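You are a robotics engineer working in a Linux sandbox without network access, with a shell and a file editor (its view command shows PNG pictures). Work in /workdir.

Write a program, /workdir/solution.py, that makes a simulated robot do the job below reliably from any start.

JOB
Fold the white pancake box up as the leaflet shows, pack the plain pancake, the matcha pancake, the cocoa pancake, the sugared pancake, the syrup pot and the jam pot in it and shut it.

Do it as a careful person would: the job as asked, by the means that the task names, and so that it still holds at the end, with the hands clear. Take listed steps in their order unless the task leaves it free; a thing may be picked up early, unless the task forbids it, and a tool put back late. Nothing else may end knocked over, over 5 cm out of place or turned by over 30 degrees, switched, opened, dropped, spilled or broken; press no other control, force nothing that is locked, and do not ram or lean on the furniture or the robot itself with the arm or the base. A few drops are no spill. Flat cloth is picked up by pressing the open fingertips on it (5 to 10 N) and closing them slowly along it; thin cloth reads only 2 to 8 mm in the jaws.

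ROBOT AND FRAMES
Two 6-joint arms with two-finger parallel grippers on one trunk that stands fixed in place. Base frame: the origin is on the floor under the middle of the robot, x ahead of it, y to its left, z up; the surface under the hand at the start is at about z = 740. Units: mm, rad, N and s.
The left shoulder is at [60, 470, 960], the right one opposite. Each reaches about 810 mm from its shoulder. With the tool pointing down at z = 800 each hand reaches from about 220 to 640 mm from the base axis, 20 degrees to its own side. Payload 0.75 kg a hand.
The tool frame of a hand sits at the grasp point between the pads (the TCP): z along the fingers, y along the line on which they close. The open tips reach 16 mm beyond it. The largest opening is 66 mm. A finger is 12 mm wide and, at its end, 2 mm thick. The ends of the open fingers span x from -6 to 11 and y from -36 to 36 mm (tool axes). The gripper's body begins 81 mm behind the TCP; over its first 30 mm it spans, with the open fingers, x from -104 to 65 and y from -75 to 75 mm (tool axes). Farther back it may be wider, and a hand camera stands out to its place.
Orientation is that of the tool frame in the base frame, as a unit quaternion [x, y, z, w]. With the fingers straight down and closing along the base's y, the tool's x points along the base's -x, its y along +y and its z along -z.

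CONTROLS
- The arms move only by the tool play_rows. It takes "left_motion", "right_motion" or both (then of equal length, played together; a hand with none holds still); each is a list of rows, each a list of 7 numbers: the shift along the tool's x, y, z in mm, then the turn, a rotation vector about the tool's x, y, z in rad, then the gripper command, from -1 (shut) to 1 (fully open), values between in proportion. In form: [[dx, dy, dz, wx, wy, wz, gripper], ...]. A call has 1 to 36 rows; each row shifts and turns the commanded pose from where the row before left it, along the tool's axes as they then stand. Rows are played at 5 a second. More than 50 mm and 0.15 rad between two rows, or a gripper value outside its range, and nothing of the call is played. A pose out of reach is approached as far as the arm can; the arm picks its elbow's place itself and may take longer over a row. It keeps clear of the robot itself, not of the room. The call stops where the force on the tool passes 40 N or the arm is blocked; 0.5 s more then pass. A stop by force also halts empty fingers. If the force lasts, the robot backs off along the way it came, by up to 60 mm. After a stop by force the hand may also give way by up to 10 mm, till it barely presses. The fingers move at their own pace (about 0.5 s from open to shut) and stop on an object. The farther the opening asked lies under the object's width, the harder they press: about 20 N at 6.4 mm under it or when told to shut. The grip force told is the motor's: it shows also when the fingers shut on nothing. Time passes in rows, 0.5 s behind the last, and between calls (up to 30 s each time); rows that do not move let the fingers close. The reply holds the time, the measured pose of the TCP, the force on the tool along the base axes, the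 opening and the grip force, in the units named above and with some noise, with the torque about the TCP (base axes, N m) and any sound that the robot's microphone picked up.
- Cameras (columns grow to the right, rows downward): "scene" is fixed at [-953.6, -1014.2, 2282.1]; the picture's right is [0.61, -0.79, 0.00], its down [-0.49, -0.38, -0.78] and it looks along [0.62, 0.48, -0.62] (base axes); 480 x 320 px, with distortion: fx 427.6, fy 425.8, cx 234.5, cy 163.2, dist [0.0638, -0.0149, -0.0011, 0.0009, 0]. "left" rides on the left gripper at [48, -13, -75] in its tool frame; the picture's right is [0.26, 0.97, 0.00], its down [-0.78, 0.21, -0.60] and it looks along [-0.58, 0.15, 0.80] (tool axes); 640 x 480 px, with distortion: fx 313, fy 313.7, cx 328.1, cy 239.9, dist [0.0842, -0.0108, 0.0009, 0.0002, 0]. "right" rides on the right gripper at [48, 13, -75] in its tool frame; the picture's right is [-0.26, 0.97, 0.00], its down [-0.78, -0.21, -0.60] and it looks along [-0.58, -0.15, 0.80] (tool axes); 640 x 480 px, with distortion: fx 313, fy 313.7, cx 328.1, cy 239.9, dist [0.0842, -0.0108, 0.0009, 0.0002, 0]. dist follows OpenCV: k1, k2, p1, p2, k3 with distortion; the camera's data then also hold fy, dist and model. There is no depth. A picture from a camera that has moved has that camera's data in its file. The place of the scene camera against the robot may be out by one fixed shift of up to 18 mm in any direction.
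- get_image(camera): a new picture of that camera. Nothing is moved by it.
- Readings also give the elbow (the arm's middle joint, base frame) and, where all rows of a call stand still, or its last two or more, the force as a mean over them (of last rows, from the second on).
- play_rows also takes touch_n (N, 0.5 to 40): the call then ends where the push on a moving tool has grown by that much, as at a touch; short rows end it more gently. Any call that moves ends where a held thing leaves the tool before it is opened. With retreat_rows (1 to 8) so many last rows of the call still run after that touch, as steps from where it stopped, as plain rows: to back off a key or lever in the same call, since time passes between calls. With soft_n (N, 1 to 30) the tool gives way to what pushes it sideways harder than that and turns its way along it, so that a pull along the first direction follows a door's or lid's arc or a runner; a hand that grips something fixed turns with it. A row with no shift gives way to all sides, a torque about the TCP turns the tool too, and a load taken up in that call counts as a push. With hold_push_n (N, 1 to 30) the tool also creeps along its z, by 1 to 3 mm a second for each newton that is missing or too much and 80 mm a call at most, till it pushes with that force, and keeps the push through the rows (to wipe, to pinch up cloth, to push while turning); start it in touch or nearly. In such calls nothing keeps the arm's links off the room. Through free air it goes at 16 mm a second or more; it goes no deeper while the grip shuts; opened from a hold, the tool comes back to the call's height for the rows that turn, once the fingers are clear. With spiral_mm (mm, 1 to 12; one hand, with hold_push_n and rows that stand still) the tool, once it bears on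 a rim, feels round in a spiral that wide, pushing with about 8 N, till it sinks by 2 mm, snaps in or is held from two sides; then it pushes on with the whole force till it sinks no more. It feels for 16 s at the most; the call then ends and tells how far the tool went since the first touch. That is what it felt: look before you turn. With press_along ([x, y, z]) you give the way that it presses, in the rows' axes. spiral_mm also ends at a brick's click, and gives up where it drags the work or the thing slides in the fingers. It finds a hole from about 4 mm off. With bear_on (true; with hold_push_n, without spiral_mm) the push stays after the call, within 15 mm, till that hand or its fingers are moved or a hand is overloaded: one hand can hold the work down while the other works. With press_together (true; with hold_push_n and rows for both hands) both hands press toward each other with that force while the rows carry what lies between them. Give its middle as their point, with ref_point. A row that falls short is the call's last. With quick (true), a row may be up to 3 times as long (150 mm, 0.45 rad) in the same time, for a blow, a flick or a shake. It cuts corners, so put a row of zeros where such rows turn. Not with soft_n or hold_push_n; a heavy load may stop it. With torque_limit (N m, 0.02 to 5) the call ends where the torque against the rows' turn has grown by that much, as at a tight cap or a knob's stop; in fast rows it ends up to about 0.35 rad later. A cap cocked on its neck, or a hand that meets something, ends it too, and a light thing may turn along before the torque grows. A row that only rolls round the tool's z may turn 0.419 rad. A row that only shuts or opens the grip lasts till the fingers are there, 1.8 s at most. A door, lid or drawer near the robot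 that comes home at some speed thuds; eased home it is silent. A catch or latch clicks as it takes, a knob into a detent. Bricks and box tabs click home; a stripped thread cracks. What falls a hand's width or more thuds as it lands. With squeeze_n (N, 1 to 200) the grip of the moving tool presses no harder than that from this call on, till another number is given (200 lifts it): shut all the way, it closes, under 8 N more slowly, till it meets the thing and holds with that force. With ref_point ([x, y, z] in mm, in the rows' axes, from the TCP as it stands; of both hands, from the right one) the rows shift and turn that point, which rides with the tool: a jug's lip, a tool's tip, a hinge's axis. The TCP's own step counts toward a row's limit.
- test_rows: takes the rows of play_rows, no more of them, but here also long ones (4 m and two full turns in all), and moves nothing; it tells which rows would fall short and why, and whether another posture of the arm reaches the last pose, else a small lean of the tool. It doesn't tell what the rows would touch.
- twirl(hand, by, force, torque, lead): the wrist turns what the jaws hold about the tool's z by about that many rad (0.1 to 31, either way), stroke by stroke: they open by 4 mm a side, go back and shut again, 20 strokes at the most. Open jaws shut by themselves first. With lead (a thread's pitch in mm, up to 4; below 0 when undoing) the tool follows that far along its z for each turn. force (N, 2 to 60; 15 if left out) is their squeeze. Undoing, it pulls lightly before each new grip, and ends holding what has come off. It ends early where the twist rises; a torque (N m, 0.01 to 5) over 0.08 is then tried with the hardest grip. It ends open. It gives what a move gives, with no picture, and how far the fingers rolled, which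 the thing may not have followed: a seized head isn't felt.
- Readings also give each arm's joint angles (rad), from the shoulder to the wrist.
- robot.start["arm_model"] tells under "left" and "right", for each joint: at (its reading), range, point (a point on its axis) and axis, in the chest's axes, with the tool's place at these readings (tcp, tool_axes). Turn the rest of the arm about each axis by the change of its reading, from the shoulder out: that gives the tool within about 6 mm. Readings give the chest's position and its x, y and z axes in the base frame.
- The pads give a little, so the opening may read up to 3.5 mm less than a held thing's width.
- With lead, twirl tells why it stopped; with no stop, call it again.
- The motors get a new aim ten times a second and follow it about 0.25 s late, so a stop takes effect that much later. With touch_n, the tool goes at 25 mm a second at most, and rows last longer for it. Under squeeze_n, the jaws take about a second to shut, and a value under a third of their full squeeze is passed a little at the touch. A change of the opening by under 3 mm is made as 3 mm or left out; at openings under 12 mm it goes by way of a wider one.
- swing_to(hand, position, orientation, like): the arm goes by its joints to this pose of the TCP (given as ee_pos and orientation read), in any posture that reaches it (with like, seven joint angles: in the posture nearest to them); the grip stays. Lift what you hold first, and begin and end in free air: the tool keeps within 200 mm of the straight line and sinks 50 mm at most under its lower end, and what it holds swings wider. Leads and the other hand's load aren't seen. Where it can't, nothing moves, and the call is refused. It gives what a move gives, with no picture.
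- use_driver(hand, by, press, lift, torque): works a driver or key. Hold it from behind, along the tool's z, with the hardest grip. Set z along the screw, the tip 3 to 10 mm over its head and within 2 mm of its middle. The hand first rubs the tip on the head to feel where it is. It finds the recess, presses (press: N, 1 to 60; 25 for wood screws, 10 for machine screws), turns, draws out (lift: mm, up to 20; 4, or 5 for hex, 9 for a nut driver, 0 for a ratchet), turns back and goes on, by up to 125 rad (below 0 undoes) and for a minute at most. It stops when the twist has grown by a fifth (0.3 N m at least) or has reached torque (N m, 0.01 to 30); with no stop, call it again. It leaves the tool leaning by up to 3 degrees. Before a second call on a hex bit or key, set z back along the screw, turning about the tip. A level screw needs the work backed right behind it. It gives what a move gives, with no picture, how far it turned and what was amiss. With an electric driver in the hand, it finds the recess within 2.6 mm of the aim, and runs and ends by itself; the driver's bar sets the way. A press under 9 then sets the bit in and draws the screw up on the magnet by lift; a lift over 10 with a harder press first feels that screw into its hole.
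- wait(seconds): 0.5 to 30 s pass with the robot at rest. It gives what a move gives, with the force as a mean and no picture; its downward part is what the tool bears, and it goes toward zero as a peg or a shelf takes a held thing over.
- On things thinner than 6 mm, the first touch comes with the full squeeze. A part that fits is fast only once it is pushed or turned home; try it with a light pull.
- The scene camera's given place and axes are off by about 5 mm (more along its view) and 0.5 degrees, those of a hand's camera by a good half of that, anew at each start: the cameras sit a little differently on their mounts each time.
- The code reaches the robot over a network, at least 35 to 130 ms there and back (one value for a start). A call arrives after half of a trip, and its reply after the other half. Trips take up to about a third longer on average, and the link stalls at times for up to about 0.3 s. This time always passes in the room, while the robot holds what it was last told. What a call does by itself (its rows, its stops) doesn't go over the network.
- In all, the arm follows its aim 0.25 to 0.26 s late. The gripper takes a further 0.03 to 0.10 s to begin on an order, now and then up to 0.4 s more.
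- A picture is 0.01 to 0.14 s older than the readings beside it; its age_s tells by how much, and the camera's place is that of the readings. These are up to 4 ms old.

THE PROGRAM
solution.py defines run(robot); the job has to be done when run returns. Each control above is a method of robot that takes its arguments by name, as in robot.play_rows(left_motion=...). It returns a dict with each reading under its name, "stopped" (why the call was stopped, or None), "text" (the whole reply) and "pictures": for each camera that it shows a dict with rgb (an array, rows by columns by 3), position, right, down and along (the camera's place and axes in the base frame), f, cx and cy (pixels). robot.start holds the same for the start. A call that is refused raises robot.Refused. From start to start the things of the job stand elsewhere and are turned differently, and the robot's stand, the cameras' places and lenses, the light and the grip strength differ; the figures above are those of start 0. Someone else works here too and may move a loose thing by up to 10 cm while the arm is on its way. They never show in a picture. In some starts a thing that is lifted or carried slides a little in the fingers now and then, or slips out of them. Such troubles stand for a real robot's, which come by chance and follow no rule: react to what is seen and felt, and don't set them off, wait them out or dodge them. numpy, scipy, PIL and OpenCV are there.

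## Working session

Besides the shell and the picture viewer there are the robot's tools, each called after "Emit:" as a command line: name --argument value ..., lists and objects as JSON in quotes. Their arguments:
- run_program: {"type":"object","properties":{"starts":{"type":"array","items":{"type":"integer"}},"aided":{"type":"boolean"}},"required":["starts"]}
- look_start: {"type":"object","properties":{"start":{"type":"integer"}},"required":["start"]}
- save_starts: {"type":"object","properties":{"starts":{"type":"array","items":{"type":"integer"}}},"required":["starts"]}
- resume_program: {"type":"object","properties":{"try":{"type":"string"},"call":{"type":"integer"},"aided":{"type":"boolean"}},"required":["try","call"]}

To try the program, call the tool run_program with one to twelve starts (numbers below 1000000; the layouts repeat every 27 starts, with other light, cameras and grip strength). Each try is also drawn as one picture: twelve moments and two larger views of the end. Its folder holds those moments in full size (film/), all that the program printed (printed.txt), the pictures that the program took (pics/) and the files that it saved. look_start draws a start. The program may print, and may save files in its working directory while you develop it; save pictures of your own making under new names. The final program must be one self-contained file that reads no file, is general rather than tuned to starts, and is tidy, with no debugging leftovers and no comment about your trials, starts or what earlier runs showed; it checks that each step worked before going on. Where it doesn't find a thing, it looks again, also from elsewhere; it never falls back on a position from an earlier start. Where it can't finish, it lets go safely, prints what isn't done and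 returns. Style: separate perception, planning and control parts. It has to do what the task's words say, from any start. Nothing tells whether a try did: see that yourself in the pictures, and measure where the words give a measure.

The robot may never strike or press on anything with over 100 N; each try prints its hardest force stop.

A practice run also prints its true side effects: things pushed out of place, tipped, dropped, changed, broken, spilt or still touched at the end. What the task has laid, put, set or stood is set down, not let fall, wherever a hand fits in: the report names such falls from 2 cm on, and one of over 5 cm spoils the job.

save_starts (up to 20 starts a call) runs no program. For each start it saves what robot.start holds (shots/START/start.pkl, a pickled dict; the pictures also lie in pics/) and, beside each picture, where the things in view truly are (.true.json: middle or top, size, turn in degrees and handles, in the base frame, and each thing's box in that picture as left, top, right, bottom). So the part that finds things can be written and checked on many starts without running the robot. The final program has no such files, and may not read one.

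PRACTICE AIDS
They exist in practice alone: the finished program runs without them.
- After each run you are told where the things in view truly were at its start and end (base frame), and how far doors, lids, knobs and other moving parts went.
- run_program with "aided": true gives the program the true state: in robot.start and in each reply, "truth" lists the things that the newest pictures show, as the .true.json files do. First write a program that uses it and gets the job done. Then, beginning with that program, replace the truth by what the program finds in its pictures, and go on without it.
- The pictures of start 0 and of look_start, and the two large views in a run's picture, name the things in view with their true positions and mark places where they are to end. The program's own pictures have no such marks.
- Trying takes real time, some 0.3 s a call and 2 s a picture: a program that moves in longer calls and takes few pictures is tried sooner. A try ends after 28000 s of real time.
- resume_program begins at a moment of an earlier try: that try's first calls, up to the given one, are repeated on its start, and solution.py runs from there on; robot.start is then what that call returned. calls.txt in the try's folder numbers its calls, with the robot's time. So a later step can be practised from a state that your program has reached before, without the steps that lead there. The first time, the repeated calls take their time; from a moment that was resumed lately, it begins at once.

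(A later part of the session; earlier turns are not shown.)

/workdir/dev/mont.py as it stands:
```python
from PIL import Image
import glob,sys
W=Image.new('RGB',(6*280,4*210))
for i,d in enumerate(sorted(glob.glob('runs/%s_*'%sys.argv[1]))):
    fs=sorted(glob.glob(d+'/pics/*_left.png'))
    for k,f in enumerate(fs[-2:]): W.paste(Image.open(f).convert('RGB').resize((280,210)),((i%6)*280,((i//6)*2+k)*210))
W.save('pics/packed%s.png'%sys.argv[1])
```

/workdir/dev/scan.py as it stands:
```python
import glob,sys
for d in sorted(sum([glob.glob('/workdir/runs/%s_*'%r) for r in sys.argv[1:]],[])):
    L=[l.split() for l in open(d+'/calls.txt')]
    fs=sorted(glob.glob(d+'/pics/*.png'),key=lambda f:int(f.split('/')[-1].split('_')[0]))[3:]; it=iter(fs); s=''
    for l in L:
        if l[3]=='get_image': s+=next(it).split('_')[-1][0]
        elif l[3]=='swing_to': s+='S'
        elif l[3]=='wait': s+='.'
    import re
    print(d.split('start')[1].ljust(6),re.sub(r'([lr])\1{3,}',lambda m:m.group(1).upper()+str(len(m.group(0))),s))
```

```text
truly, at the start (base frame, mm): white pancake box middle [466.0, -125.0, 741.0], turned 180.0 degrees; plain pancake middle [449.0, 314.0, 756.0], turned -10.0 degrees; white pancake box inside top [466.0, -126.0, 743.0], turned 180.0 degrees; matcha pancake middle [364.0, 330.0, 756.0], turned 70.0 degrees; cocoa pancake middle [432.0, 226.0, 756.0], turned 150.0 degrees; sugared pancake middle [348.0, 241.0, 756.0], turned -130.0 degrees; syrup pot middle [416.0, 137.0, 756.0], turned 170.0 degrees; jam pot middle [331.0, 153.0, 756.0], turned 170.0 degrees; white pancake box right front ear middle [339.0, -16.0, 741.0], turned to -0.0 degrees (shut 90.0, open 0.0); white pancake box right side middle [338.0, -124.0, 741.0], turned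 to 0.0 degrees (shut 90.0, open 0.0); white pancake box front wall middle [467.0, -16.0, 741.0], turned to -0.0 degrees (shut 90.0, open 0.0); white pancake box wall top middle [467.0, 14.0, 741.0], turned to -0.0 degrees (shut 90.0, open 0.0); white pancake box right back ear middle [338.0, -231.0, 741.0], turned to 0.0 degrees (shut 90.0, open 0.0); white pancake box inner wall middle [467.0, 43.0, 741.0], turned to -0.0 degrees (shut 90.0, open 0.0); steel tray middle [390.0, 232.0, 746.0], turned 170.0 degrees; white pancake box back wall middle [466.0, -233.0, 741.0], turned to -0.0 degrees (shut 90.0, open 0.0)
truly, at the end (base frame, mm): white pancake box middle [352.0, -27.0, 741.0], turned 179.0 degrees; steel tray middle [382.0, 237.0, 746.0], turned 167.0 degrees; white pancake box back wall middle [350.0, -110.0, 768.0], turned to 87.7 degrees (shut 90.0, open 0.0); white pancake box wall top middle [353.0, 51.0, 795.0], turned to 86.8 degrees (shut 90.0, open 0.0); white pancake box right back ear middle [278.0, -104.0, 768.0], turned to 89.5 degrees (shut 90.0, open 0.0); white pancake box front wall middle [353.0, 55.0, 768.0], turned to 89.5 degrees (shut 90.0, open 0.0); white pancake box right front ear middle [281.0, 52.0, 768.0], turned to 89.6 degrees (shut 90.0, open 0.0); white pancake box inner wall middle [353.0, 48.0, 769.0], turned to 92.4 degrees (shut 90.0, open 0.0); white pancake box lid flap middle [353.0, 43.0, 770.0], turned to 86.6 degrees (shut 90.0, open 0.0); white pancake box lid middle [352.0, -34.0, 793.0], turned to 93.2 degrees (shut 90.0, open 0.0); white pancake box right lid wing middle [254.0, -30.0, 773.0], turned to 88.1 degrees (shut 90.0, open 0.0)
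truly, parts that move: white pancake box right front ear turns from 90 (shut) to 0 (open) degrees: -0 at the start, -38 to 150.4 on the way, 89.6 at the end; white pancake box right side turns from 90 (shut) to 0 (open) degrees: 0 at the start, 0 to 149.1 on the way, 89.6 at the end; white pancake box front wall turns from 90 (shut) to 0 (open) degrees: -0 at the start, -0 to 91.1 on the way, 89.5 at the end; white pancake box wall top turns from 90 (shut) to 0 (open) degrees: -0 at the start, -0 to 96.4 on the way, 86.8 at the end; white pancake box right back ear turns from 90 (shut) to 0 (open) degrees: 0 at the start, -38 to 149.1 on the way, 89.5 at the end; white pancake box inner wall turns from 90 (shut) to 0 (open) degrees: -0 at the start, -0 to 109.3 on the way, 92.4 at the end; white pancake box back wall turns from 90 (shut) to 0 (open) degrees: -0 at the start, -0.4 to 90.5 on the way, 87.7 at the end; white pancake box lid flap turns from 90 (shut) to 0 (open) degrees: 0 at the start, -32.6 to 119.7 on the way, 86.6 at the end
The box is folded, packed and shut.

start 1111: the program ran to its end; ended at 1312 s after 408 calls; force stops 0; side effects: none; picture: runs/105_start1111/film.png
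truly, at the start (base frame, mm): white pancake box middle [425.0, -184.0, 741.0], turned -177.0 degrees; plain pancake middle [547.0, 158.0, 756.0], turned -90.0 degrees; white pancake box inside top [426.0, -185.0, 743.0], turned -177.0 degrees; matcha pancake middle [546.0, 244.0, 756.0], turned -10.0 degrees; cocoa pancake middle [457.0, 158.0, 756.0], turned 70.0 degrees; sugared pancake middle [456.0, 244.0, 756.0], turned 150.0 degrees; syrup pot middle [367.0, 158.0, 756.0], turned 90.0 degrees; jam pot middle [366.0, 244.0, 756.0], turned 90.0 degrees; steel tray middle [454.0, 201.0, 746.0], turned 90.0 degrees; white pancake box right front ear middle [291.0, -84.0, 741.0], turned to -0.0 degrees (shut 90.0, open 0.0); white pancake box front wall middle [419.0, -76.0, 741.0], turned to -0.0 degrees (shut 90.0, open 0.0); white pancake box wall top middle [417.0, -46.0, 741.0], turned to -0.0 degrees (shut 90.0, open 0.0); white pancake box inner wall middle [416.0, -17.0, 741.0], turned to -0.0 degrees (shut 90.0, open 0.0); white pancake box right side middle [298.0, -191.0, 741.0], turned to 0.0 degrees (shut 90.0, open 0.0); white pancake box left front ear middle [547.0, -69.0, 741.0], turned to -0.0 degrees (shut 90.0, open 0.0); white pancake box right back ear middle [304.0, -299.0, 741.0], turned to 0.0 degrees (shut 90.0, open 0.0)
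truly, at the end (base frame, mm): steel tray middle [454.0, 201.0, 746.0], turned 90.0 degrees; white pancake box wall top middle [347.0, 57.0, 795.0], turned to 88.2 degrees (shut 90.0, open 0.0); white pancake box back wall middle [350.0, -103.0, 768.0], turned to 90.0 degrees (shut 90.0, open 0.0); white pancake box right back ear middle [278.0, -100.0, 768.0], turned to 90.8 degrees (shut 90.0, open 0.0); white pancake box front wall middle [347.0, 61.0, 768.0], turned to 89.5 degrees (shut 90.0, open 0.0); white pancake box inner wall middle [347.0, 54.0, 769.0], turned to 91.1 degrees (shut 90.0, open 0.0); white pancake box right front ear middle [275.0, 56.0, 768.0], turned to 89.6 degrees (shut 90.0, open 0.0); white pancake box lid flap middle [347.0, 50.0, 766.0], turned to 87.7 degrees (shut 90.0, open 0.0); white pancake box lid middle [349.0, -26.0, 791.0], turned to 92.5 degrees (shut 90.0, open 0.0)
truly, parts that move: white pancake box right front ear turns from 90 (shut) to 0 (open) degrees: -0 at the start, -37 to 150 on the way, 89.6 at the end; white pancake box front wall turns from 90 (shut) to 0 (open) degrees: -0 at the start, -0 to 91 on the way, 89.5 at the end; white pancake box wall top turns from 90 (shut) to 0 (open) degrees: -0 at the start, -0 to 96.2 on the way, 88.2 at the end; white pancake box inner wall turns from 90 (shut) to 0 (open) degrees: -0 at the start, -0 to 109.6 on the way, 91.1 at the end; white pancake box right side turns from 90 (shut) to 0 (open) degrees: 0 at the start, 0 to 148.8 on the way, 89.6 at the end; white pancake box left front ear turns from 90 (shut) to 0 (open) degrees: -0 at the start, -53.6 to 148.9 on the way, 89.6 at the end; white pancake box right back ear turns from 90 (shut) to 0 (open) degrees: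 0 at the start, -37 to 150.1 on the way, 90.8 at the end; white pancake box back wall turns from 90 (shut) to 0 (open) degrees: -0 at the start, -0.2 to 90.5 on the way, 90 at the end
The box is folded, packed and shut.

start 1112: the program ran to its end; ended at 1364 s after 387 calls; force stops 0; side effects: none; picture: runs/105_start1112/film.png
truly, at the start (base frame, mm): white pancake box middle [424.0, -85.0, 741.0], turned -174.0 degrees; plain pancake middle [354.0, 323.0, 756.0], turned 93.0 degrees; white pancake box inside top [424.0, -87.0, 743.0], turned -174.0 degrees; matcha pancake middle [358.0, 237.0, 756.0], turned 173.0 degrees; cocoa pancake middle [444.0, 327.0, 756.0], turned -107.0 degrees; sugared pancake middle [448.0, 241.0, 756.0], turned -27.0 degrees; syrup pot middle [534.0, 332.0, 756.0], turned -87.0 degrees; jam pot middle [538.0, 246.0, 756.0], turned -87.0 degrees; white pancake box right front ear middle [286.0, 8.0, 741.0], turned to -0.0 degrees (shut 90.0, open 0.0); white pancake box front wall middle [413.0, 22.0, 741.0], turned to -0.0 degrees (shut 90.0, open 0.0); white pancake box wall top middle [410.0, 52.0, 741.0], turned to -0.0 degrees (shut 90.0, open 0.0); white pancake box right side middle [297.0, -99.0, 741.0], turned to 0.0 degrees (shut 90.0, open 0.0); white pancake box inner wall middle [407.0, 81.0, 741.0], turned to -0.0 degrees (shut 90.0, open 0.0); steel tray middle [448.0, 284.0, 746.0], turned -87.0 degrees; white pancake box left front ear middle [541.0, 35.0, 741.0], turned to -0.0 degrees (shut 90.0, open 0.0); white pancake box right back ear middle [308.0, -206.0, 741.0], turned to 0.0 degrees (shut 90.0, open 0.0)
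truly, at the end (base frame, mm): white pancake box middle [355.0, -23.0, 741.0], turned -180.0 degrees; steel tray middle [448.0, 284.0, 746.0], turned -87.0 degrees; white pancake box wall top middle [355.0, 55.0, 795.0], turned to 86.8 degrees (shut 90.0, open 0.0); white pancake box back wall middle [355.0, -106.0, 768.0], turned to 87.6 degrees (shut 90.0, open 0.0); white pancake box front wall middle [355.0, 59.0, 768.0], turned to 89.5 degrees (shut 90.0, open 0.0); white pancake box right front ear middle [283.0, 55.0, 768.0], turned to 89.6 degrees (shut 90.0, open 0.0); white pancake box inner wall middle [355.0, 52.0, 769.0], turned to 92.4 degrees (shut 90.0, open 0.0); white pancake box lid flap middle [355.0, 47.0, 771.0], turned to 87.0 degrees (shut 90.0, open 0.0); white pancake box lid middle [355.0, -30.0, 794.0], turned to 92.7 degrees (shut 90.0, open 0.0)
truly, parts that move: white pancake box right front ear turns from 90 (shut) to 0 (open) degrees: -0 at the start, -55.3 to 148.9 on the way, 89.6 at the end; white pancake box front wall turns from 90 (shut) to 0 (open) degrees: -0 at the start, -0 to 91 on the way, 89.5 at the end; white pancake box wall top turns from 90 (shut) to 0 (open) degrees: -0 at the start, -0.1 to 96.3 on the way, 86.8 at the end; white pancake box right side turns from 90 (shut) to 0 (open) degrees: 0 at the start, 0 to 153.7 on the way, 89.9 at the end; white pancake box inner wall turns from 90 (shut) to 0 (open) degrees: -0 at the start, -0 to 109.5 on the way, 92.4 at the end; white pancake box left front ear turns from 90 (shut) to 0 (open) degrees: -0 at the start, -51.9 to 150.6 on the way, 89.6 at the end; white pancake box right back ear turns from 90 (shut) to 0 (open) degrees: 0 at the start, -55.3 to 154.7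 on the way, 89.7 at the end; white pancake box back wall turns from 90 (shut) to 0 (open) degrees: -0 at the start, -0.3 to 90.5 on the way, 87.6 at the end
The box is folded, packed and shut.

start 1113: the program ran to its end; ended at 1198 s after 367 calls; force stops 0; side effects: none; picture: runs/105_start1113/film.png
truly, at the start (base frame, mm): white pancake box middle [363.0, -101.0, 741.0], turned 178.0 degrees; plain pancake middle [502.0, 243.0, 756.0], turned -121.0 degrees; white pancake box inside top [363.0, -103.0, 743.0], turned 178.0 degrees; matcha pancake middle [546.0, 317.0, 756.0], turned -41.0 degrees; cocoa pancake middle [424.0, 289.0, 756.0], turned 39.0 degrees; sugared pancake middle [469.0, 363.0, 756.0], turned 119.0 degrees; syrup pot middle [347.0, 335.0, 756.0], turned 59.0 degrees; jam pot middle [391.0, 409.0, 756.0], turned 59.0 degrees; white pancake box right front ear middle [239.0, 11.0, 741.0], turned to -0.0 degrees (shut 90.0, open 0.0); white pancake box front wall middle [367.0, 7.0, 741.0], turned to -0.0 degrees (shut 90.0, open 0.0); white pancake box wall top middle [368.0, 37.0, 741.0], turned to -0.0 degrees (shut 90.0, open 0.0); white pancake box inner wall middle [369.0, 67.0, 741.0], turned to -0.0 degrees (shut 90.0, open 0.0); white pancake box right side middle [235.0, -97.0, 741.0], turned to 0.0 degrees (shut 90.0, open 0.0); white pancake box left front ear middle [495.0, 3.0, 741.0], turned to -0.0 degrees (shut 90.0, open 0.0); white pancake box right back ear middle [232.0, -204.0, 741.0], turned to 0.0 degrees (shut 90.0, open 0.0); white pancake box back wall middle [360.0, -209.0, 741.0], turned to -0.0 degrees (shut 90.0, open 0.0)
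truly, at the end (base frame, mm): white pancake box middle [353.0, -18.0, 741.0], turned -178.0 degrees; steel tray middle [445.0, 327.0, 746.0], turned 59.0 degrees; white pancake box wall top middle [350.0, 60.0, 795.0], turned to 87.5 degrees (shut 90.0, open 0.0); white pancake box back wall middle [355.0, -101.0, 768.0], turned to 87.6 degrees (shut 90.0, open 0.0); white pancake box front wall middle [350.0, 64.0, 768.0], turned to 89.5 degrees (shut 90.0, open 0.0); white pancake box inner wall middle [350.0, 57.0, 769.0], turned to 91.7 degrees (shut 90.0, open 0.0); white pancake box right front ear middle [278.0, 58.0, 768.0], turned to 89.6 degrees (shut 90.0, open 0.0); white pancake box lid flap middle [350.0, 52.0, 772.0], turned to 87.2 degrees (shut 90.0, open 0.0); white pancake box lid middle [353.0, -25.0, 794.0], turned to 92.5 degrees (shut 90.0, open 0.0)
truly, parts that move: white pancake box right front ear turns from 90 (shut) to 0 (open) degrees: -0 at the start, -30.3 to 149.6 on the way, 89.6 at the end; white pancake box front wall turns from 90 (shut) to 0 (open) degrees: -0 at the start, -0 to 91.3 on the way, 89.5 at the end; white pancake box wall top turns from 90 (shut) to 0 (open) degrees: -0 at the start, -0 to 96.1 on the way, 87.5 at the end; white pancake box inner wall turns from 90 (shut) to 0 (open) degrees: -0 at the start, -0 to 109.4 on the way, 91.7 at the end; white pancake box right side turns from 90 (shut) to 0 (open) degrees: 0 at the start, 0 to 147.4 on the way, 89.8 at the end; white pancake box left front ear turns from 90 (shut) to 0 (open) degrees: -0 at the start, -28.8 to 150.2 on the way, 89.6 at the end; white pancake box right back ear turns from 90 (shut) to 0 (open) degrees: 0 at the start, -30.2 to 147.9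 on the way, 89.5 at the end; white pancake box back wall turns from 90 (shut) to 0 (open) degrees: -0 at the start, -0.3 to 90.5 on the way, 87.6 at the end
The box is folded, packed and shut.

start 1114: the program ran to its end; ended at 1327 s after 413 calls; force stops 0; side effects: none; picture: runs/105_start1114/film.png
truly, at the start (base frame, mm): white pancake box middle [350.0, -173.0, 741.0], turned -164.0 degrees; plain pancake middle [490.0, 192.0, 756.0], turned -134.0 degrees; white pancake box inside top [350.0, -175.0, 743.0], turned -164.0 degrees; matcha pancake middle [549.0, 255.0, 756.0], turned -54.0 degrees; cocoa pancake middle [425.0, 254.0, 756.0], turned 26.0 degrees; sugared pancake middle [484.0, 317.0, 756.0], turned 106.0 degrees; syrup pot middle [360.0, 317.0, 756.0], turned 46.0 degrees; jam pot middle [419.0, 379.0, 756.0], turned 46.0 degrees; steel tray middle [453.0, 287.0, 746.0], turned 46.0 degrees; white pancake box inner wall middle [302.0, -12.0, 741.0], turned to -0.0 degrees (shut 90.0, open 0.0); white pancake box wall top middle [311.0, -40.0, 741.0], turned to -0.0 degrees (shut 90.0, open 0.0); white pancake box front wall middle [319.0, -69.0, 741.0], turned to -0.0 degrees (shut 90.0, open 0.0); white pancake box right front ear middle [197.0, -106.0, 741.0], turned to -0.0 degrees (shut 90.0, open 0.0); white pancake box left front ear middle [442.0, -34.0, 741.0], turned to -0.0 degrees (shut 90.0, open 0.0); white pancake box right side middle [227.0, -209.0, 741.0], turned to 0.0 degrees (shut 90.0, open 0.0); white pancake box left side middle [473.0, -137.0, 741.0], turned to 0.0 degrees (shut 90.0, open 0.0)
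truly, at the end (base frame, mm): white pancake box middle [347.0, -8.0, 741.0], turned -179.0 degrees; steel tray middle [453.0, 287.0, 746.0], turned 46.0 degrees; white pancake box wall top middle [347.0, 70.0, 795.0], turned to 86.6 degrees (shut 90.0, open 0.0); white pancake box front wall middle [346.0, 73.0, 768.0], turned to 89.5 degrees (shut 90.0, open 0.0); white pancake box inner wall middle [347.0, 66.0, 769.0], turned to 92.6 degrees (shut 90.0, open 0.0); white pancake box right front ear middle [274.0, 69.0, 768.0], turned to 89.6 degrees (shut 90.0, open 0.0); white pancake box back wall middle [348.0, -90.0, 768.0], turned to 90.4 degrees (shut 90.0, open 0.0); white pancake box lid flap middle [347.0, 63.0, 766.0], turned to 88.2 degrees (shut 90.0, open 0.0); white pancake box right back ear middle [276.0, -87.0, 768.0], turned to 91.0 degrees (shut 90.0, open 0.0); white pancake box lid middle [347.0, -13.0, 791.0], turned to 92.0 degrees (shut 90.0, open 0.0)
truly, parts that move: white pancake box inner wall turns from 90 (shut) to 0 (open) degrees: -0 at the start, -0 to 109.6 on the way, 92.6 at the end; white pancake box wall top turns from 90 (shut) to 0 (open) degrees: -0 at the start, -0 to 96.3 on the way, 86.6 at the end; white pancake box front wall turns from 90 (shut) to 0 (open) degrees: -0 at the start, -0 to 91 on the way, 89.5 at the end; white pancake box right front ear turns from 90 (shut) to 0 (open) degrees: -0 at the start, -50.1 to 149.6 on the way, 89.6 at the end; white pancake box left front ear turns from 90 (shut) to 0 (open) degrees: -0 at the start, -27.9 to 150.7 on the way, 89.6 at the end; white pancake box right side turns from 90 (shut) to 0 (open) degrees: 0 at the start, 0 to 152.3 on the way, 89.6 at the end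; white pancake box left side turns from 90 (shut) to 0 (open) degrees: 0 at the start, 0 to 146.7 on the way, 90 at the end; white pancake box back wall turns from 90 (shut) to 0 (open) degrees: -0 at the start, -0.4 to 90.5 on the way, 90.4 at the end
The box is folded, packed and shut.

start 1115: the program ran to its end; ended at 1276 s after 398 calls; force stops 0; side effects: none; picture: runs/105_start1115/film.png
truly, at the start (base frame, mm): white pancake box middle [459.0, -165.0, 741.0], turned -170.0 degrees; plain pancake middle [581.0, 218.0, 756.0], turned -111.0 degrees; white pancake box inside top [460.0, -167.0, 743.0], turned -170.0 degrees; matcha pancake middle [612.0, 298.0, 756.0], turned -31.0 degrees; cocoa pancake middle [497.0, 251.0, 756.0], turned 49.0 degrees; sugared pancake middle [528.0, 331.0, 756.0], turned 129.0 degrees; syrup pot middle [413.0, 283.0, 756.0], turned 69.0 degrees; jam pot middle [444.0, 364.0, 756.0], turned 69.0 degrees; white pancake box right front ear middle [315.0, -81.0, 741.0], turned to -0.0 degrees (shut 90.0, open 0.0); white pancake box wall top middle [436.0, -29.0, 741.0], turned to -0.0 degrees (shut 90.0, open 0.0); white pancake box front wall middle [441.0, -59.0, 741.0], turned to -0.0 degrees (shut 90.0, open 0.0); white pancake box inner wall middle [431.0, 0.0, 741.0], turned to -0.0 degrees (shut 90.0, open 0.0); white pancake box right side middle [333.0, -187.0, 741.0], turned to 0.0 degrees (shut 90.0, open 0.0); steel tray middle [511.0, 292.0, 746.0], turned 69.0 degrees; white pancake box left front ear middle [567.0, -37.0, 741.0], turned to -0.0 degrees (shut 90.0, open 0.0); white pancake box right back ear middle [352.0, -293.0, 741.0], turned to 0.0 degrees (shut 90.0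, open 0.0)
truly, at the end (base frame, mm): white pancake box middle [371.0, -40.0, 741.0], turned -178.0 degrees; steel tray middle [511.0, 292.0, 746.0], turned 69.0 degrees; white pancake box right back ear middle [301.0, -121.0, 768.0], turned to 89.5 degrees (shut 90.0, open 0.0); white pancake box back wall middle [374.0, -123.0, 768.0], turned to 87.6 degrees (shut 90.0, open 0.0); white pancake box wall top middle [369.0, 38.0, 795.0], turned to 86.8 degrees (shut 90.0, open 0.0); white pancake box front wall middle [369.0, 42.0, 768.0], turned to 89.5 degrees (shut 90.0, open 0.0); white pancake box right front ear middle [297.0, 36.0, 768.0], turned to 89.6 degrees (shut 90.0, open 0.0); white pancake box inner wall middle [369.0, 35.0, 769.0], turned to 92.4 degrees (shut 90.0, open 0.0); white pancake box lid flap middle [369.0, 30.0, 772.0], turned to 87.2 degrees (shut 90.0, open 0.0); white pancake box lid middle [372.0, -47.0, 794.0], turned to 92.6 degrees (shut 90.0, open 0.0); white pancake box right lid wing middle [274.0, -47.0, 774.0], turned to 88.1 degrees (shut 90.0, open 0.0); white pancake box right side middle [270.0, -43.0, 768.0], turned to 89.6 degrees (shut 90.0, open 0.0)
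truly, parts that move: white pancake box right front ear turns from 90 (shut) to 0 (open) degrees: -0 at the start, -49.1 to 150.3 on the way, 89.6 at the end; white pancake box wall top turns from 90 (shut) to 0 (open) degrees: -0 at the start, -0 to 95.7 on the way, 86.8 at the end; white pancake box front wall turns from 90 (shut) to 0 (open) degrees: -0 at the start, -0 to 90.6 on the way, 89.5 at the end; white pancake box inner wall turns from 90 (shut) to 0 (open) degrees: -0 at the start, -0 to 109.4 on the way, 92.4 at the end; white pancake box right side turns from 90 (shut) to 0 (open) degrees: 0 at the start, 0 to 152 on the way, 89.6 at the end; white pancake box left front ear turns from 90 (shut) to 0 (open) degrees: -0 at the start, -27.9 to 148.9 on the way, 89.6 at the end; white pancake box right back ear turns from 90 (shut) to 0 (open) degrees: 0 at the start, -49.1 to 150.5 on the way, 89.5 at the end; white pancake box back wall turns from 90 (shut) to 0 (open) degrees: -0 at the start, -0.3 to 90.5 on the way, 87.6 at the end
The box is folded, packed and shut.
```

```bash
cd /workdir && python3 dev/mont.py 105 && python3 dev/scan.py 105; cmp solution.py old/solution_104.py && echo same; grep -n -i -E "truth|open\(|\.pkl|imwrite|\.save\(|trial|earlier run|start [0-9]|debug|TODO" solution.py; python3 -m pyflakes solution.py 2>&1 | head; grep -n "print(" solution.py; grep -n -E "^(import|from) " solution.py
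```

```text
1104   SSR4L6R7L6rr.r.R4.rrr.r.rlrl.l.L5.rrr.r.r.r.rL26.lSS
1105   SSR4L6R8L6rr.r.R4.rrr.r.rlrl.l.L5.rrr.r.r.r.rL26.lSS
1106   SSR4L6R9L6rr.r.R4.rrr.r.rlrl.l.L5.rrr.r.r.r.rL26.lSS
1107   SSR4L6R7L6rr.R4.rrr.r.rlrl.l.L5.rrr.r.r.r.rL33.lSS
1108   SSR4L6R8L6rr.R4.rrr.r.rlrl.l.L5SS.rrr.r.r.r.rL26.lSS
1109   SSR4L6R8L6rr.R4.rrr.r.rlrl.l.L5.rrr.r.r.r.rL34.lSS
1110   SSR4L6R7L6rr.r.R4.rrr.r.rlrl.l.llrlll.rrr.r.r.r.rL26.lSS
1111   SSR4L6R7L6rr.r.R4.rrr.r.rlrl.l.L5.rrr.r.r.r.rL33.lSS
1112   SSR4L6R7L6rr.r.R4.r.rrr.r.rlrl.l.L5.rrr.r.r.r.rL26.lSS
1113   SSR4L6R6L6rr.R4.rrr.r.rlrl.l.L5.rrr.r.r.r.rL26.lSS
1114   SSR4L6R7L6rr.r.R4.rrr.r.rlrl.l.L5.rrr.r.r.r.rL34.lSS
1115   SSR4L6R8L6rr.R4.rrr.r.rlrl.l.llrlll.rrr.r.r.r.rL9SSlllSSL14.lSS
same
1758:    job, todo = Job(robot), list(STEPS)
1760:        while todo:
1761:            job.attempt(todo[0][1])
1762:            todo.pop(0)
1765:        print(f"Given up: {trouble}. Not done: {', '.join(name for name, _ in todo)}.")
python3.13: No module named pyflakes
517:def footprint(place, corner, shape):
536:        inside = footprint((0, 0, yaw), -half * CELL, (2 * half + 1,) * 2)
547:    bare = cv2.dilate(footprint(box.place, GRID[0, 0, :2], GRID.shape[:2]), disc(2)) == 0
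1763:        print("The box is folded, packed and shut.")
1765:        print(f"Given up: {trouble}. Not done: {', '.join(name for name, _ in todo)}.")
1769:        print(f"The hands could not be drawn clear: {trouble}.")
6:import re
7:from collections import namedtuple
9:import cv2
10:import numpy as np
11:from scipy.linalg import block_diag
12:from scipy.spatial.transform import Rotation
```

View /workdir/runs/105_start1108/film.png

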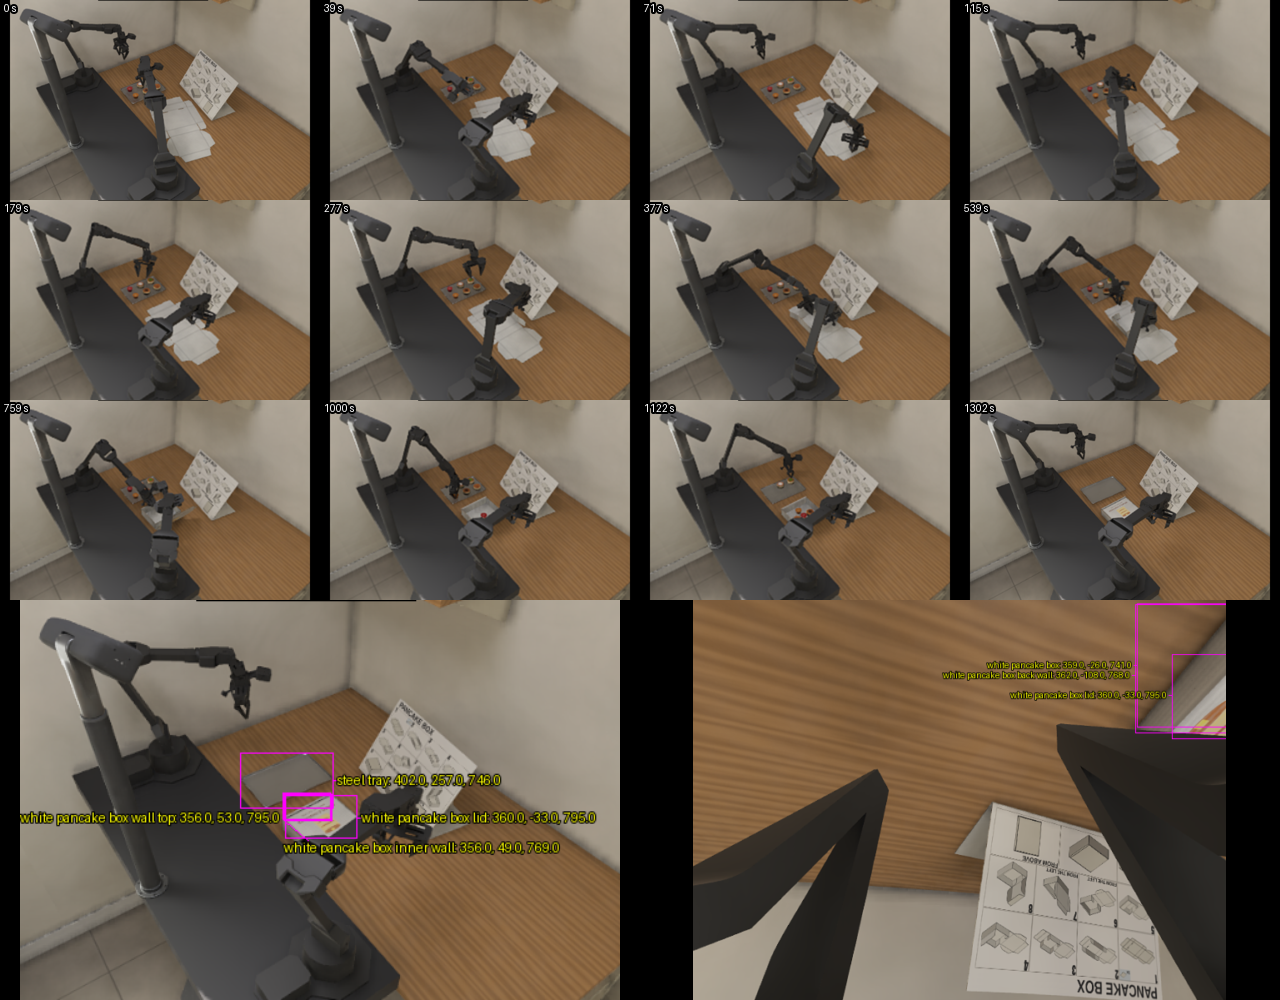

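View /workdir/pics/packed105.png

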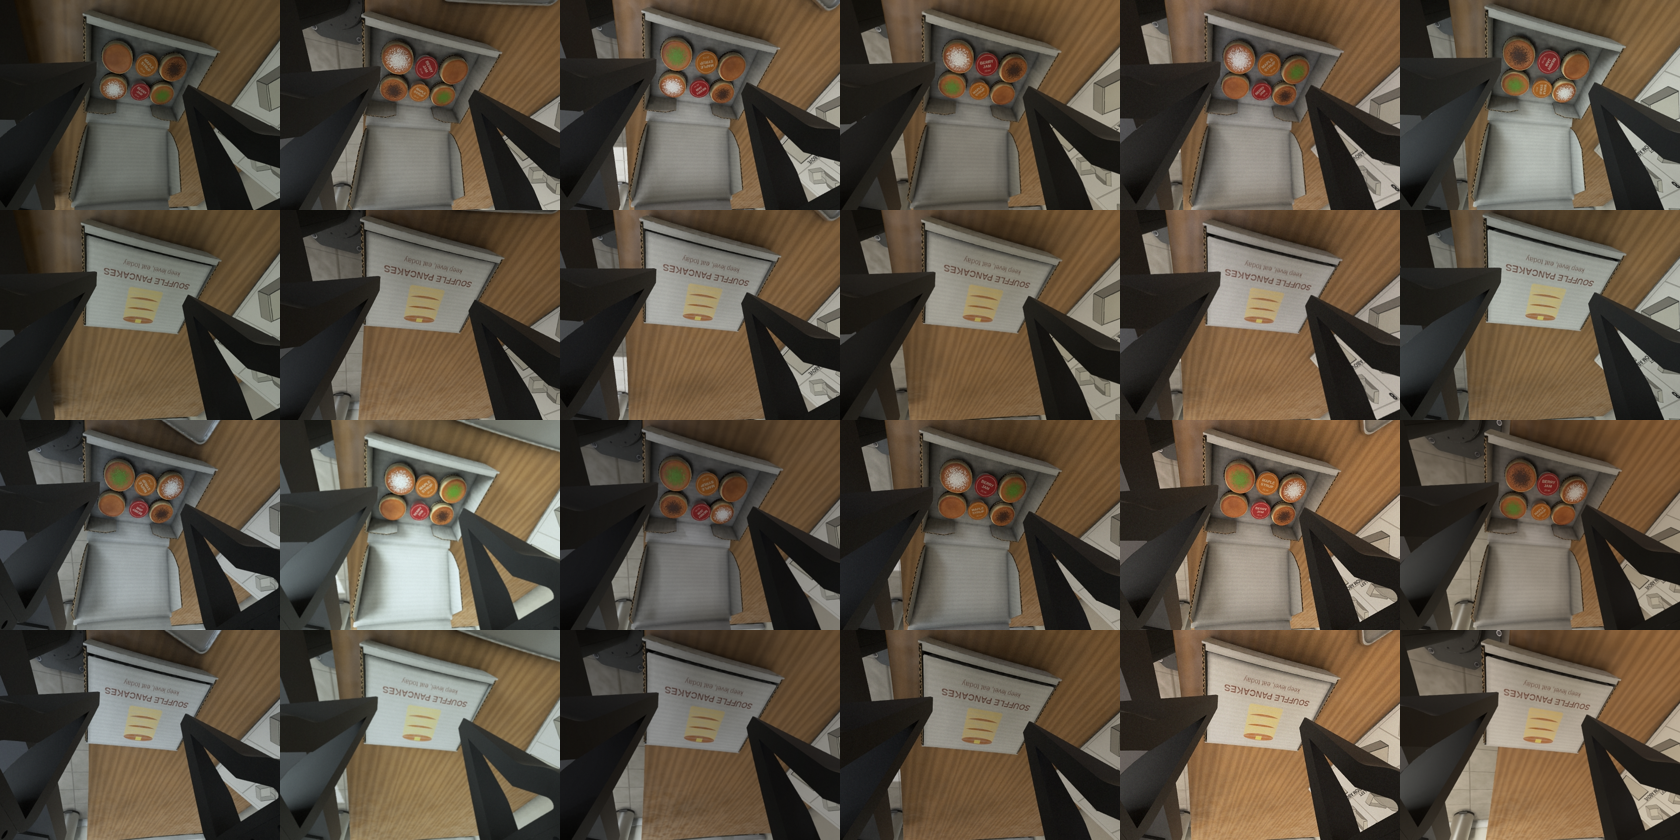

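```bash
cd /workdir && cat dev/scan.py; ls runs/105_start1115 runs/105_start1115/pics | head -120; head -5 runs/105_start1115/calls.txt; for d in runs/10[45]_start*; do echo $d $(grep -c -i -E "left the tool|leav|thud|slip" $d/calls.txt); done
```

```text
import glob,sys
for d in sorted(sum([glob.glob('/workdir/runs/%s_*'%r) for r in sys.argv[1:]],[])):
    L=[l.split() for l in open(d+'/calls.txt')]
    fs=sorted(glob.glob(d+'/pics/*.png'),key=lambda f:int(f.split('/')[-1].split('_')[0]))[3:]; it=iter(fs); s=''
    for l in L:
        if l[3]=='get_image': s+=next(it).split('_')[-1][0]
        elif l[3]=='swing_to': s+='S'
        elif l[3]=='wait': s+='.'
    import re
    print(d.split('start')[1].ljust(6),re.sub(r'([lr])\1{3,}',lambda m:m.group(1).upper()+str(len(m.group(0))),s))
runs/105_start1115:
calls.txt
film
film.png
pics
printed.txt
solution.py

runs/105_start1115/pics:
000_left.json
000_left.png
000_right.json
000_right.png
000_scene.json
000_scene.png
006_right.json
006_right.png
009_right.json
009_right.png
012_right.json
012_right.png
015_right.json
015_right.png
019_left.json
019_left.png
022_left.json
022_left.png
024_left.json
024_left.png
027_left.json
027_left.png
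029_left.json
029_left.png
032_left.json
032_left.png
042_right.json
042_right.png
054_right.json
054_right.png
058_right.json
058_right.png
061_right.json
061_right.png
063_right.json
063_right.png
066_right.json
066_right.png
068_right.json
068_right.png
071_right.json
071_right.png
075_left.json
075_left.png
077_left.json
077_left.png
079_left.json
079_left.png
082_left.json
082_left.png
084_left.json
084_left.png
087_left.json
087_left.png
091_right.json
091_right.png
097_right.json
097_right.png
110_right.json
110_right.png
112_right.json
112_right.png
120_right.json
120_right.png
126_right.json
126_right.png
140_right.json
140_right.png
142_right.json
142_right.png
148_right.json
148_right.png
155_right.json
155_right.png
162_right.json
162_right.png
164_left.json
164_left.png
174_right.json
174_right.png
179_left.json
179_left.png
186_left.json
186_left.png
193_left.json
193_left.png
196_left.json
196_left.png
205_right.json
205_right.png
211_left.json
211_left.png
221_left.json
221_left.png
238_left.json
238_left.png
258_right.json
258_right.png
260_right.json
260_right.png
267_right.json
267_right.png
277_right.json
277_right.png
286_right.json
286_right.png
294_right.json
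294_right.png
301_right.json
301_right.png
306_left.json
1 0.8 s swing_to
2 1.6 s swing_to
3 4.4 s play_rows
4 6.8 s play_rows
5 6.8 s get_image
runs/104_start1092 0
runs/104_start1093 0
runs/104_start1094 0
runs/104_start1095 0
runs/104_start1096 0
runs/104_start1097 0
runs/104_start1098 0
runs/104_start1099 0
runs/104_start1100 0
runs/104_start1101 0
runs/104_start1102 0
runs/104_start1103 0
runs/105_start1104 0
runs/105_start1105 0
runs/105_start1106 0
runs/105_start1107 0
runs/105_start1108 0
runs/105_start1109 0
runs/105_start1110 0
runs/105_start1111 0
runs/105_start1112 0
runs/105_start1113 0
runs/105_start1114 0
runs/105_start1115 0
```

```bash
cd /workdir && grep -n swing_to runs/105_start1115/calls.txt; sed -n 300,352p runs/105_start1115/calls.txt | tr '\n' ';'; echo; grep -n swing_to runs/105_start1108/calls.txt; sed -n 195,262p runs/105_start1108/calls.txt | tr '\n' ';'; echo; python3 - <<'E'
import glob,cv2,numpy as np
def sheet(d,lo,hi,out):
    fs=[f for f in sorted(glob.glob(d+'/pics/*.png')) if lo<=int(f.split('/')[-1][:3])<=hi][:16]
    ims=[]
    for f in fs:
        im=cv2.resize(cv2.imread(f),(400,300)); cv2.putText(im,f.split('/')[-1],(5,20),0,.6,(0,255,255),2); ims.append(im)
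    while len(ims)%4: ims.append(np.zeros_like(ims[0]))
    cv2.imwrite(out,np.vstack([np.hstack(ims[i:i+4]) for i in range(0,len(ims),4)]))
sheet('runs/105_start1115',305,360,'pics/h1115.png')
E
sed -n 1590,1769p solution.py
```

```text
1:1 0.8 s swing_to
2:2 1.6 s swing_to
284:284 962.2 s swing_to
285:285 963.0 s swing_to
304:304 1006.8 s swing_to
305:305 1007.6 s swing_to
395:395 1268.7 s swing_to
398:398 1275.7 s swing_to
300 990.5 s play_rows;301 998.3 s play_rows;302 1002.3 s play_rows;303 1006.0 s play_rows;304 1006.8 s swing_to;305 1007.6 s swing_to;306 1010.6 s play_rows;307 1012.6 s play_rows;308 1012.7 s get_image;309 1022.4 s play_rows;310 1023.6 s play_rows;311 1024.8 s play_rows;312 1024.9 s get_image;313 1027.3 s play_rows;314 1028.5 s play_rows;315 1029.7 s play_rows;316 1029.8 s get_image;317 1031.4 s play_rows;318 1034.6 s play_rows;319 1041.6 s play_rows;320 1042.8 s play_rows;321 1043.9 s play_rows;322 1047.3 s play_rows;323 1050.3 s play_rows;324 1053.5 s play_rows;325 1053.6 s get_image;326 1062.7 s play_rows;327 1063.9 s play_rows;328 1064.0 s get_image;329 1066.4 s play_rows;330 1067.6 s play_rows;331 1067.7 s get_image;332 1069.3 s play_rows;333 1070.5 s play_rows;334 1073.4 s play_rows;335 1081.2 s play_rows;336 1085.2 s play_rows;337 1086.5 s play_rows;338 1087.7 s play_rows;339 1091.1 s play_rows;340 1094.1 s play_rows;341 1096.9 s play_rows;342 1096.9 s get_image;343 1106.0 s play_rows;344 1106.1 s get_image;345 1108.5 s play_rows;346 1109.7 s play_rows;347 1109.8 s get_image;348 1111.5 s play_rows;349 1114.5 s play_rows;350 1122.5 s play_rows;351 1126.5 s play_rows;352 1127.7 s play_rows;
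1:1 0.8 s swing_to
2:2 1.6 s swing_to
194:194 626.8 s swing_to
195:195 627.6 s swing_to
384:384 1295.2 s swing_to
387:387 1302.3 s swing_to
195 627.6 s swing_to;196 630.4 s play_rows;197 632.8 s play_rows;198 638.3 s play_rows;199 640.5 s play_rows;200 642.3 s play_rows;201 643.7 s play_rows;202 645.3 s play_rows;203 646.9 s play_rows;204 648.3 s play_rows;205 649.5 s play_rows;206 665.1 s wait;207 669.1 s play_rows;208 669.2 s get_image;209 677.5 s play_rows;210 677.6 s get_image;211 682.0 s play_rows;212 683.6 s play_rows;213 686.2 s play_rows;214 687.6 s play_rows;215 689.7 s play_rows;216 689.8 s get_image;217 696.6 s play_rows;218 699.4 s play_rows;219 700.8 s play_rows;220 703.6 s play_rows;221 711.3 s play_rows;222 736.9 s wait;223 740.9 s play_rows;224 746.1 s play_rows;225 746.2 s get_image;226 759.3 s play_rows;227 765.3 s play_rows;228 767.1 s play_rows;229 774.3 s play_rows;230 789.9 s wait;231 795.1 s play_rows;232 801.6 s play_rows;233 801.7 s get_image;234 815.9 s play_rows;235 817.7 s play_rows;236 824.9 s play_rows;237 840.5 s wait;238 845.7 s play_rows;239 852.3 s play_rows;240 852.4 s get_image;241 868.7 s play_rows;242 870.5 s play_rows;243 875.7 s play_rows;244 876.8 s wait;245 881.2 s play_rows;246 887.4 s play_rows;247 887.5 s get_image;248 899.3 s play_rows;249 901.0 s play_rows;250 905.4 s play_rows;251 905.5 s get_image;252 911.8 s play_rows;253 912.0 s get_image;254 914.8 s play_rows;255 914.9 s get_image;256 917.8 s play_rows;257 917.9 s get_image;258 921.1 s play_rows;259 921.2 s get_image;260 928.3 s play_rows;261 928.4 s get_image;262 941.5 s play_rows;
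        self.look("right", LID_FOLDS, OVER_THE_LID)

    def fold_back(self):
        self.grip_front()
        self.crease("back", self.raise_back, 88, 88, 30)

    def turn(self, name, angle):
        plan, seconds = (plan_flap, 0.5) if name == "flap" else (plan_wing, 15)
        out, poses = plan(self.box, name, angle)
        self.reach("right", [Way(out[0], 64), Way(poses[0])], OVERHEAD)
        self.go("right", 2 * [Way(poses[0], 0)])
        self.go("right", [Way(pose) for pose in poses], 14)
        self.rig.dwell(seconds)
        self.go("right", [Way(pose) for pose in poses[:5:-1]] + 2 * [Way(poses[6], 40)] + [Way(out[6])], 14)
        self.look("right", LID_FOLDS, OVER_THE_LID)

    def fold_lid(self):
        """The flap is folded only so far that it will still spring against the inner wall and keep the lid shut."""
        self.grip_front()
        for name in WINGS:
            self.crease(name, self.turn, 152, 162, 78)
        self.crease("flap", self.turn, 108, 125, 42)
        self.stand("right", PARK["right"])
        self.go("left", 2 * [Way(self.rig.arms["left"].goal.pose, 40)])

    # ---- Packing ----

    def sight(self, view):
        """The things that a view shows; they take the place of those that were known there."""
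        seen = find_items(view, self.rig.arms["left"].error)
        self.items = seen + [item for item in self.items if not near(seen, item.place, 35)]
        return seen

    def search(self, kind):
        """Look for the things that are not packed, from more places till one of that kind is among them."""
        self.items = [item for item in self.items if is_packed(self.box, item)]
        for stations in (TRAY_VIEWS, WIDER_VIEWS):
            error = self.rig.arms["left"].error
            found = distinct([item for view in self.tour("left", stations) for item in find_items(view, error)])
            self.items += [item for item in found if not near(self.items, item.place, 35)]
            self.sight(self.locate("left", LID_FOLDS, OVER_THE_BOX))
            if waiting(self.box, self.items, kind):
                return

    def pick(self, item, end, grasp):
        """Close in on a thing, looking twice, and take it. Where it was, or None if it is no longer there."""
        arm, opening = self.rig.arms["left"], min(OPEN, WIDTHS[item.kind] + 16)
        self.reach("left", [Way(lifted(plan_carry(self.box, item.place, end, grasp)[0], 70), opening)])
        for within, height in ((20, 27), (5, 0)):
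            self.rig.settle("left")
            self.items = [other for other in self.items if other is not item]
            seen = near(self.sight(self.rig.view("left")), item.place, within)
            if not seen or seen[0].kind != item.kind:
                return None
            item = seen[0]
            pose = plan_carry(self.box, item.place, end, grasp)[0]
            self.go("left", [Way(lifted(pose, arm.goal.pose[2, 3] - TABLE - 10)), Way(lifted(pose, height))], 8)
        self.items = [other for other in self.items if other is not item]
        self.rig.settle("left", 2)
        self.go("left", 4 * [Way(pose, 0)], squeeze=3)
        if abs(arm.width - WIDTHS[item.kind] + 3) > 7:
            self.go("left", 2 * [Way(pose, opening)])
            return None
        self.way_back = [Way(pose)]
        return item.place

    def put(self, kind, spot):
        """Take the handiest thing of that kind to a spot in the box."""
        arm, end = self.rig.arms["left"], carry(self.box.pose, (*spot, 0))[:2]
        item, grasp = choose_item(arm, self.box, self.items, kind, end)
        start = self.pick(item, end, grasp)
        if start is None:
            self.search(kind)
            return
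        poses = plan_carry(self.box, start, end, grasp)
        self.go("left", [Way(T) for T in poses[1:-1]], 15, carrying=WIDTHS[kind])
        self.rig.settle("left")
        if arm.width < 25:
            raise Setback(f"a {kind} has slipped out")
        self.go("left", [Way(poses[-1])], 6, carrying=WIDTHS[kind])
        self.way_back = []
        self.go("left", 2 * [Way(poses[-1], WIDTHS[kind] + 8)] + [Way(poses[-2])], 10)
        self.items.append(Item(kind, end, 0))

    def pack(self):
        for _ in range(2 * len(SPOTS)):
            self.sight(self.locate("left", LID_FOLDS, OVER_THE_BOX))
            free = [spot for spot in SPOTS if not any(fills(self.box, item, *spot) for item in self.items)]
            if not free:
                self.go("left", self.rise("left"), squeeze=200)
                return
            if waiting(self.box, self.items, free[0][0]):
                self.put(*free[0])
            else:
                self.search(free[0][0])
        raise Setback("not everything is in the box")

    # ---- Shutting ----

    def tuck(self):
        """The right hand swings the lid over and backs the box; the left one leads the flap in."""
        over, (approach, bend, lower, press) = plan_lid_over(self.box), plan_tuck(self.box)
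        arm, push = self.rig.arms["left"], self.box.pose[:3, :3] @ (0, -4, 0)
        self.hold("left", plan_hold(self.box, (-30, 78), pointing(-90, 50, 180), 15, 56))
        self.reach("right", moved(over[:1], 15 * push) + over[:9], OVERHEAD)
        self.go("right", over[9:], 8)
        self.go("left", self.rise("left", 72), 8)  # moving off under load would drag the box along
        self.go("left", approach)
        self.go("left", bend[:5], 6)
        if apart(arm.tip, arm.goal.pose)[0] > 13:
            self.go("left", [Way(lifted(arm.tip, 220), OPEN), approach[1]._replace(grip=OPEN)], 10)
            raise Setback("the flap does not bend")
        self.rig.move(step=6, left=[w._replace(force=push) for w in bend[5:]],
                      right=[over[-1]._replace(force=-push * k) for k in (0.3, 0.6, 1)])
        self.go("left", [w._replace(force=push) for w in lower], 6)
        self.rig.move(step=6, left=press, right=over[-1:])
        self.press_lid(press[-1])
        self.go("right", moved(over[-1:], 15 * push + 20 * UP), 10)
        self.stand("right", PARK["right"])

    def press_lid(self, press):
        arm = self.rig.arms["left"]
        for _ in range(3):
            self.go("left", [press, press._replace(force=-12 * UP)], 6)
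            if arm.tip[2, 3] < press.pose[2, 3] + 4:
                self.rig.dwell(20)
                break
            slack = moved([Way(arm.tip, OPEN)], 8 * self.box.pose[:3, 1] + 5 * UP)
            self.go("left", 3 * slack, 6)  # frees jaws that are wedged on the lid's front edge
        self.go("left", self.rise("left", 120), 10)

    def gape(self):
        """By how many degrees the lid is seen to stand open."""
        self.locate("left", LID_FOLDS, OVER_THE_BOX)
        return 180 - self.box.folds["back"] - self.box.folds["lid"]

    def shut(self):
        if self.gape() > 14:
            place = choose_place(self.rig.arms, self.room, lid_work())
            if (abs(self.box.place - place) > (25, 25, 9)).any():
                self.take_front(place)
                self.go("left", 2 * [plan_grip(self.box, 40)])
                self.look("left", LID_FOLDS, OVER_THE_BOX)
            self.tuck()
        else:
            press = plan_tuck(self.box)[-1][-1]
            self.reach("left", moved([press], 40 * UP), 130)
            self.press_lid(press)
        self.box = self.box.folded(dict.fromkeys(LID_FOLDS, 90))
        if self.gape() > 3:
            raise Setback("the lid does not stay shut")


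STEPS = [
    ("laying the flat box ready", Job.lay_out),
    ("the far side", Job.fold_far_side),
    ("the near side", Job.fold_near_side),
    ("the back ears", Job.fold_back_ears),
    ("the front ears", Job.fold_front_ears),
    ("the front wall", Job.fold_front),
    ("the back wall", Job.fold_back),
    ("wings and flap", Job.fold_lid),
    ("packing", Job.pack),
    ("shutting the lid", Job.shut),
]


def run(robot):
    job, todo = Job(robot), list(STEPS)
    try:
        while todo:
            job.attempt(todo[0][1])
            todo.pop(0)
        print("The box is folded, packed and shut.")
    except (Setback, robot.Refused) as trouble:
        print(f"Given up: {trouble}. Not done: {', '.join(name for name, _ in todo)}.")
    try:
        job.retreat()
    except (Setback, robot.Refused) as trouble:
        print(f"The hands could not be drawn clear: {trouble}.")
```

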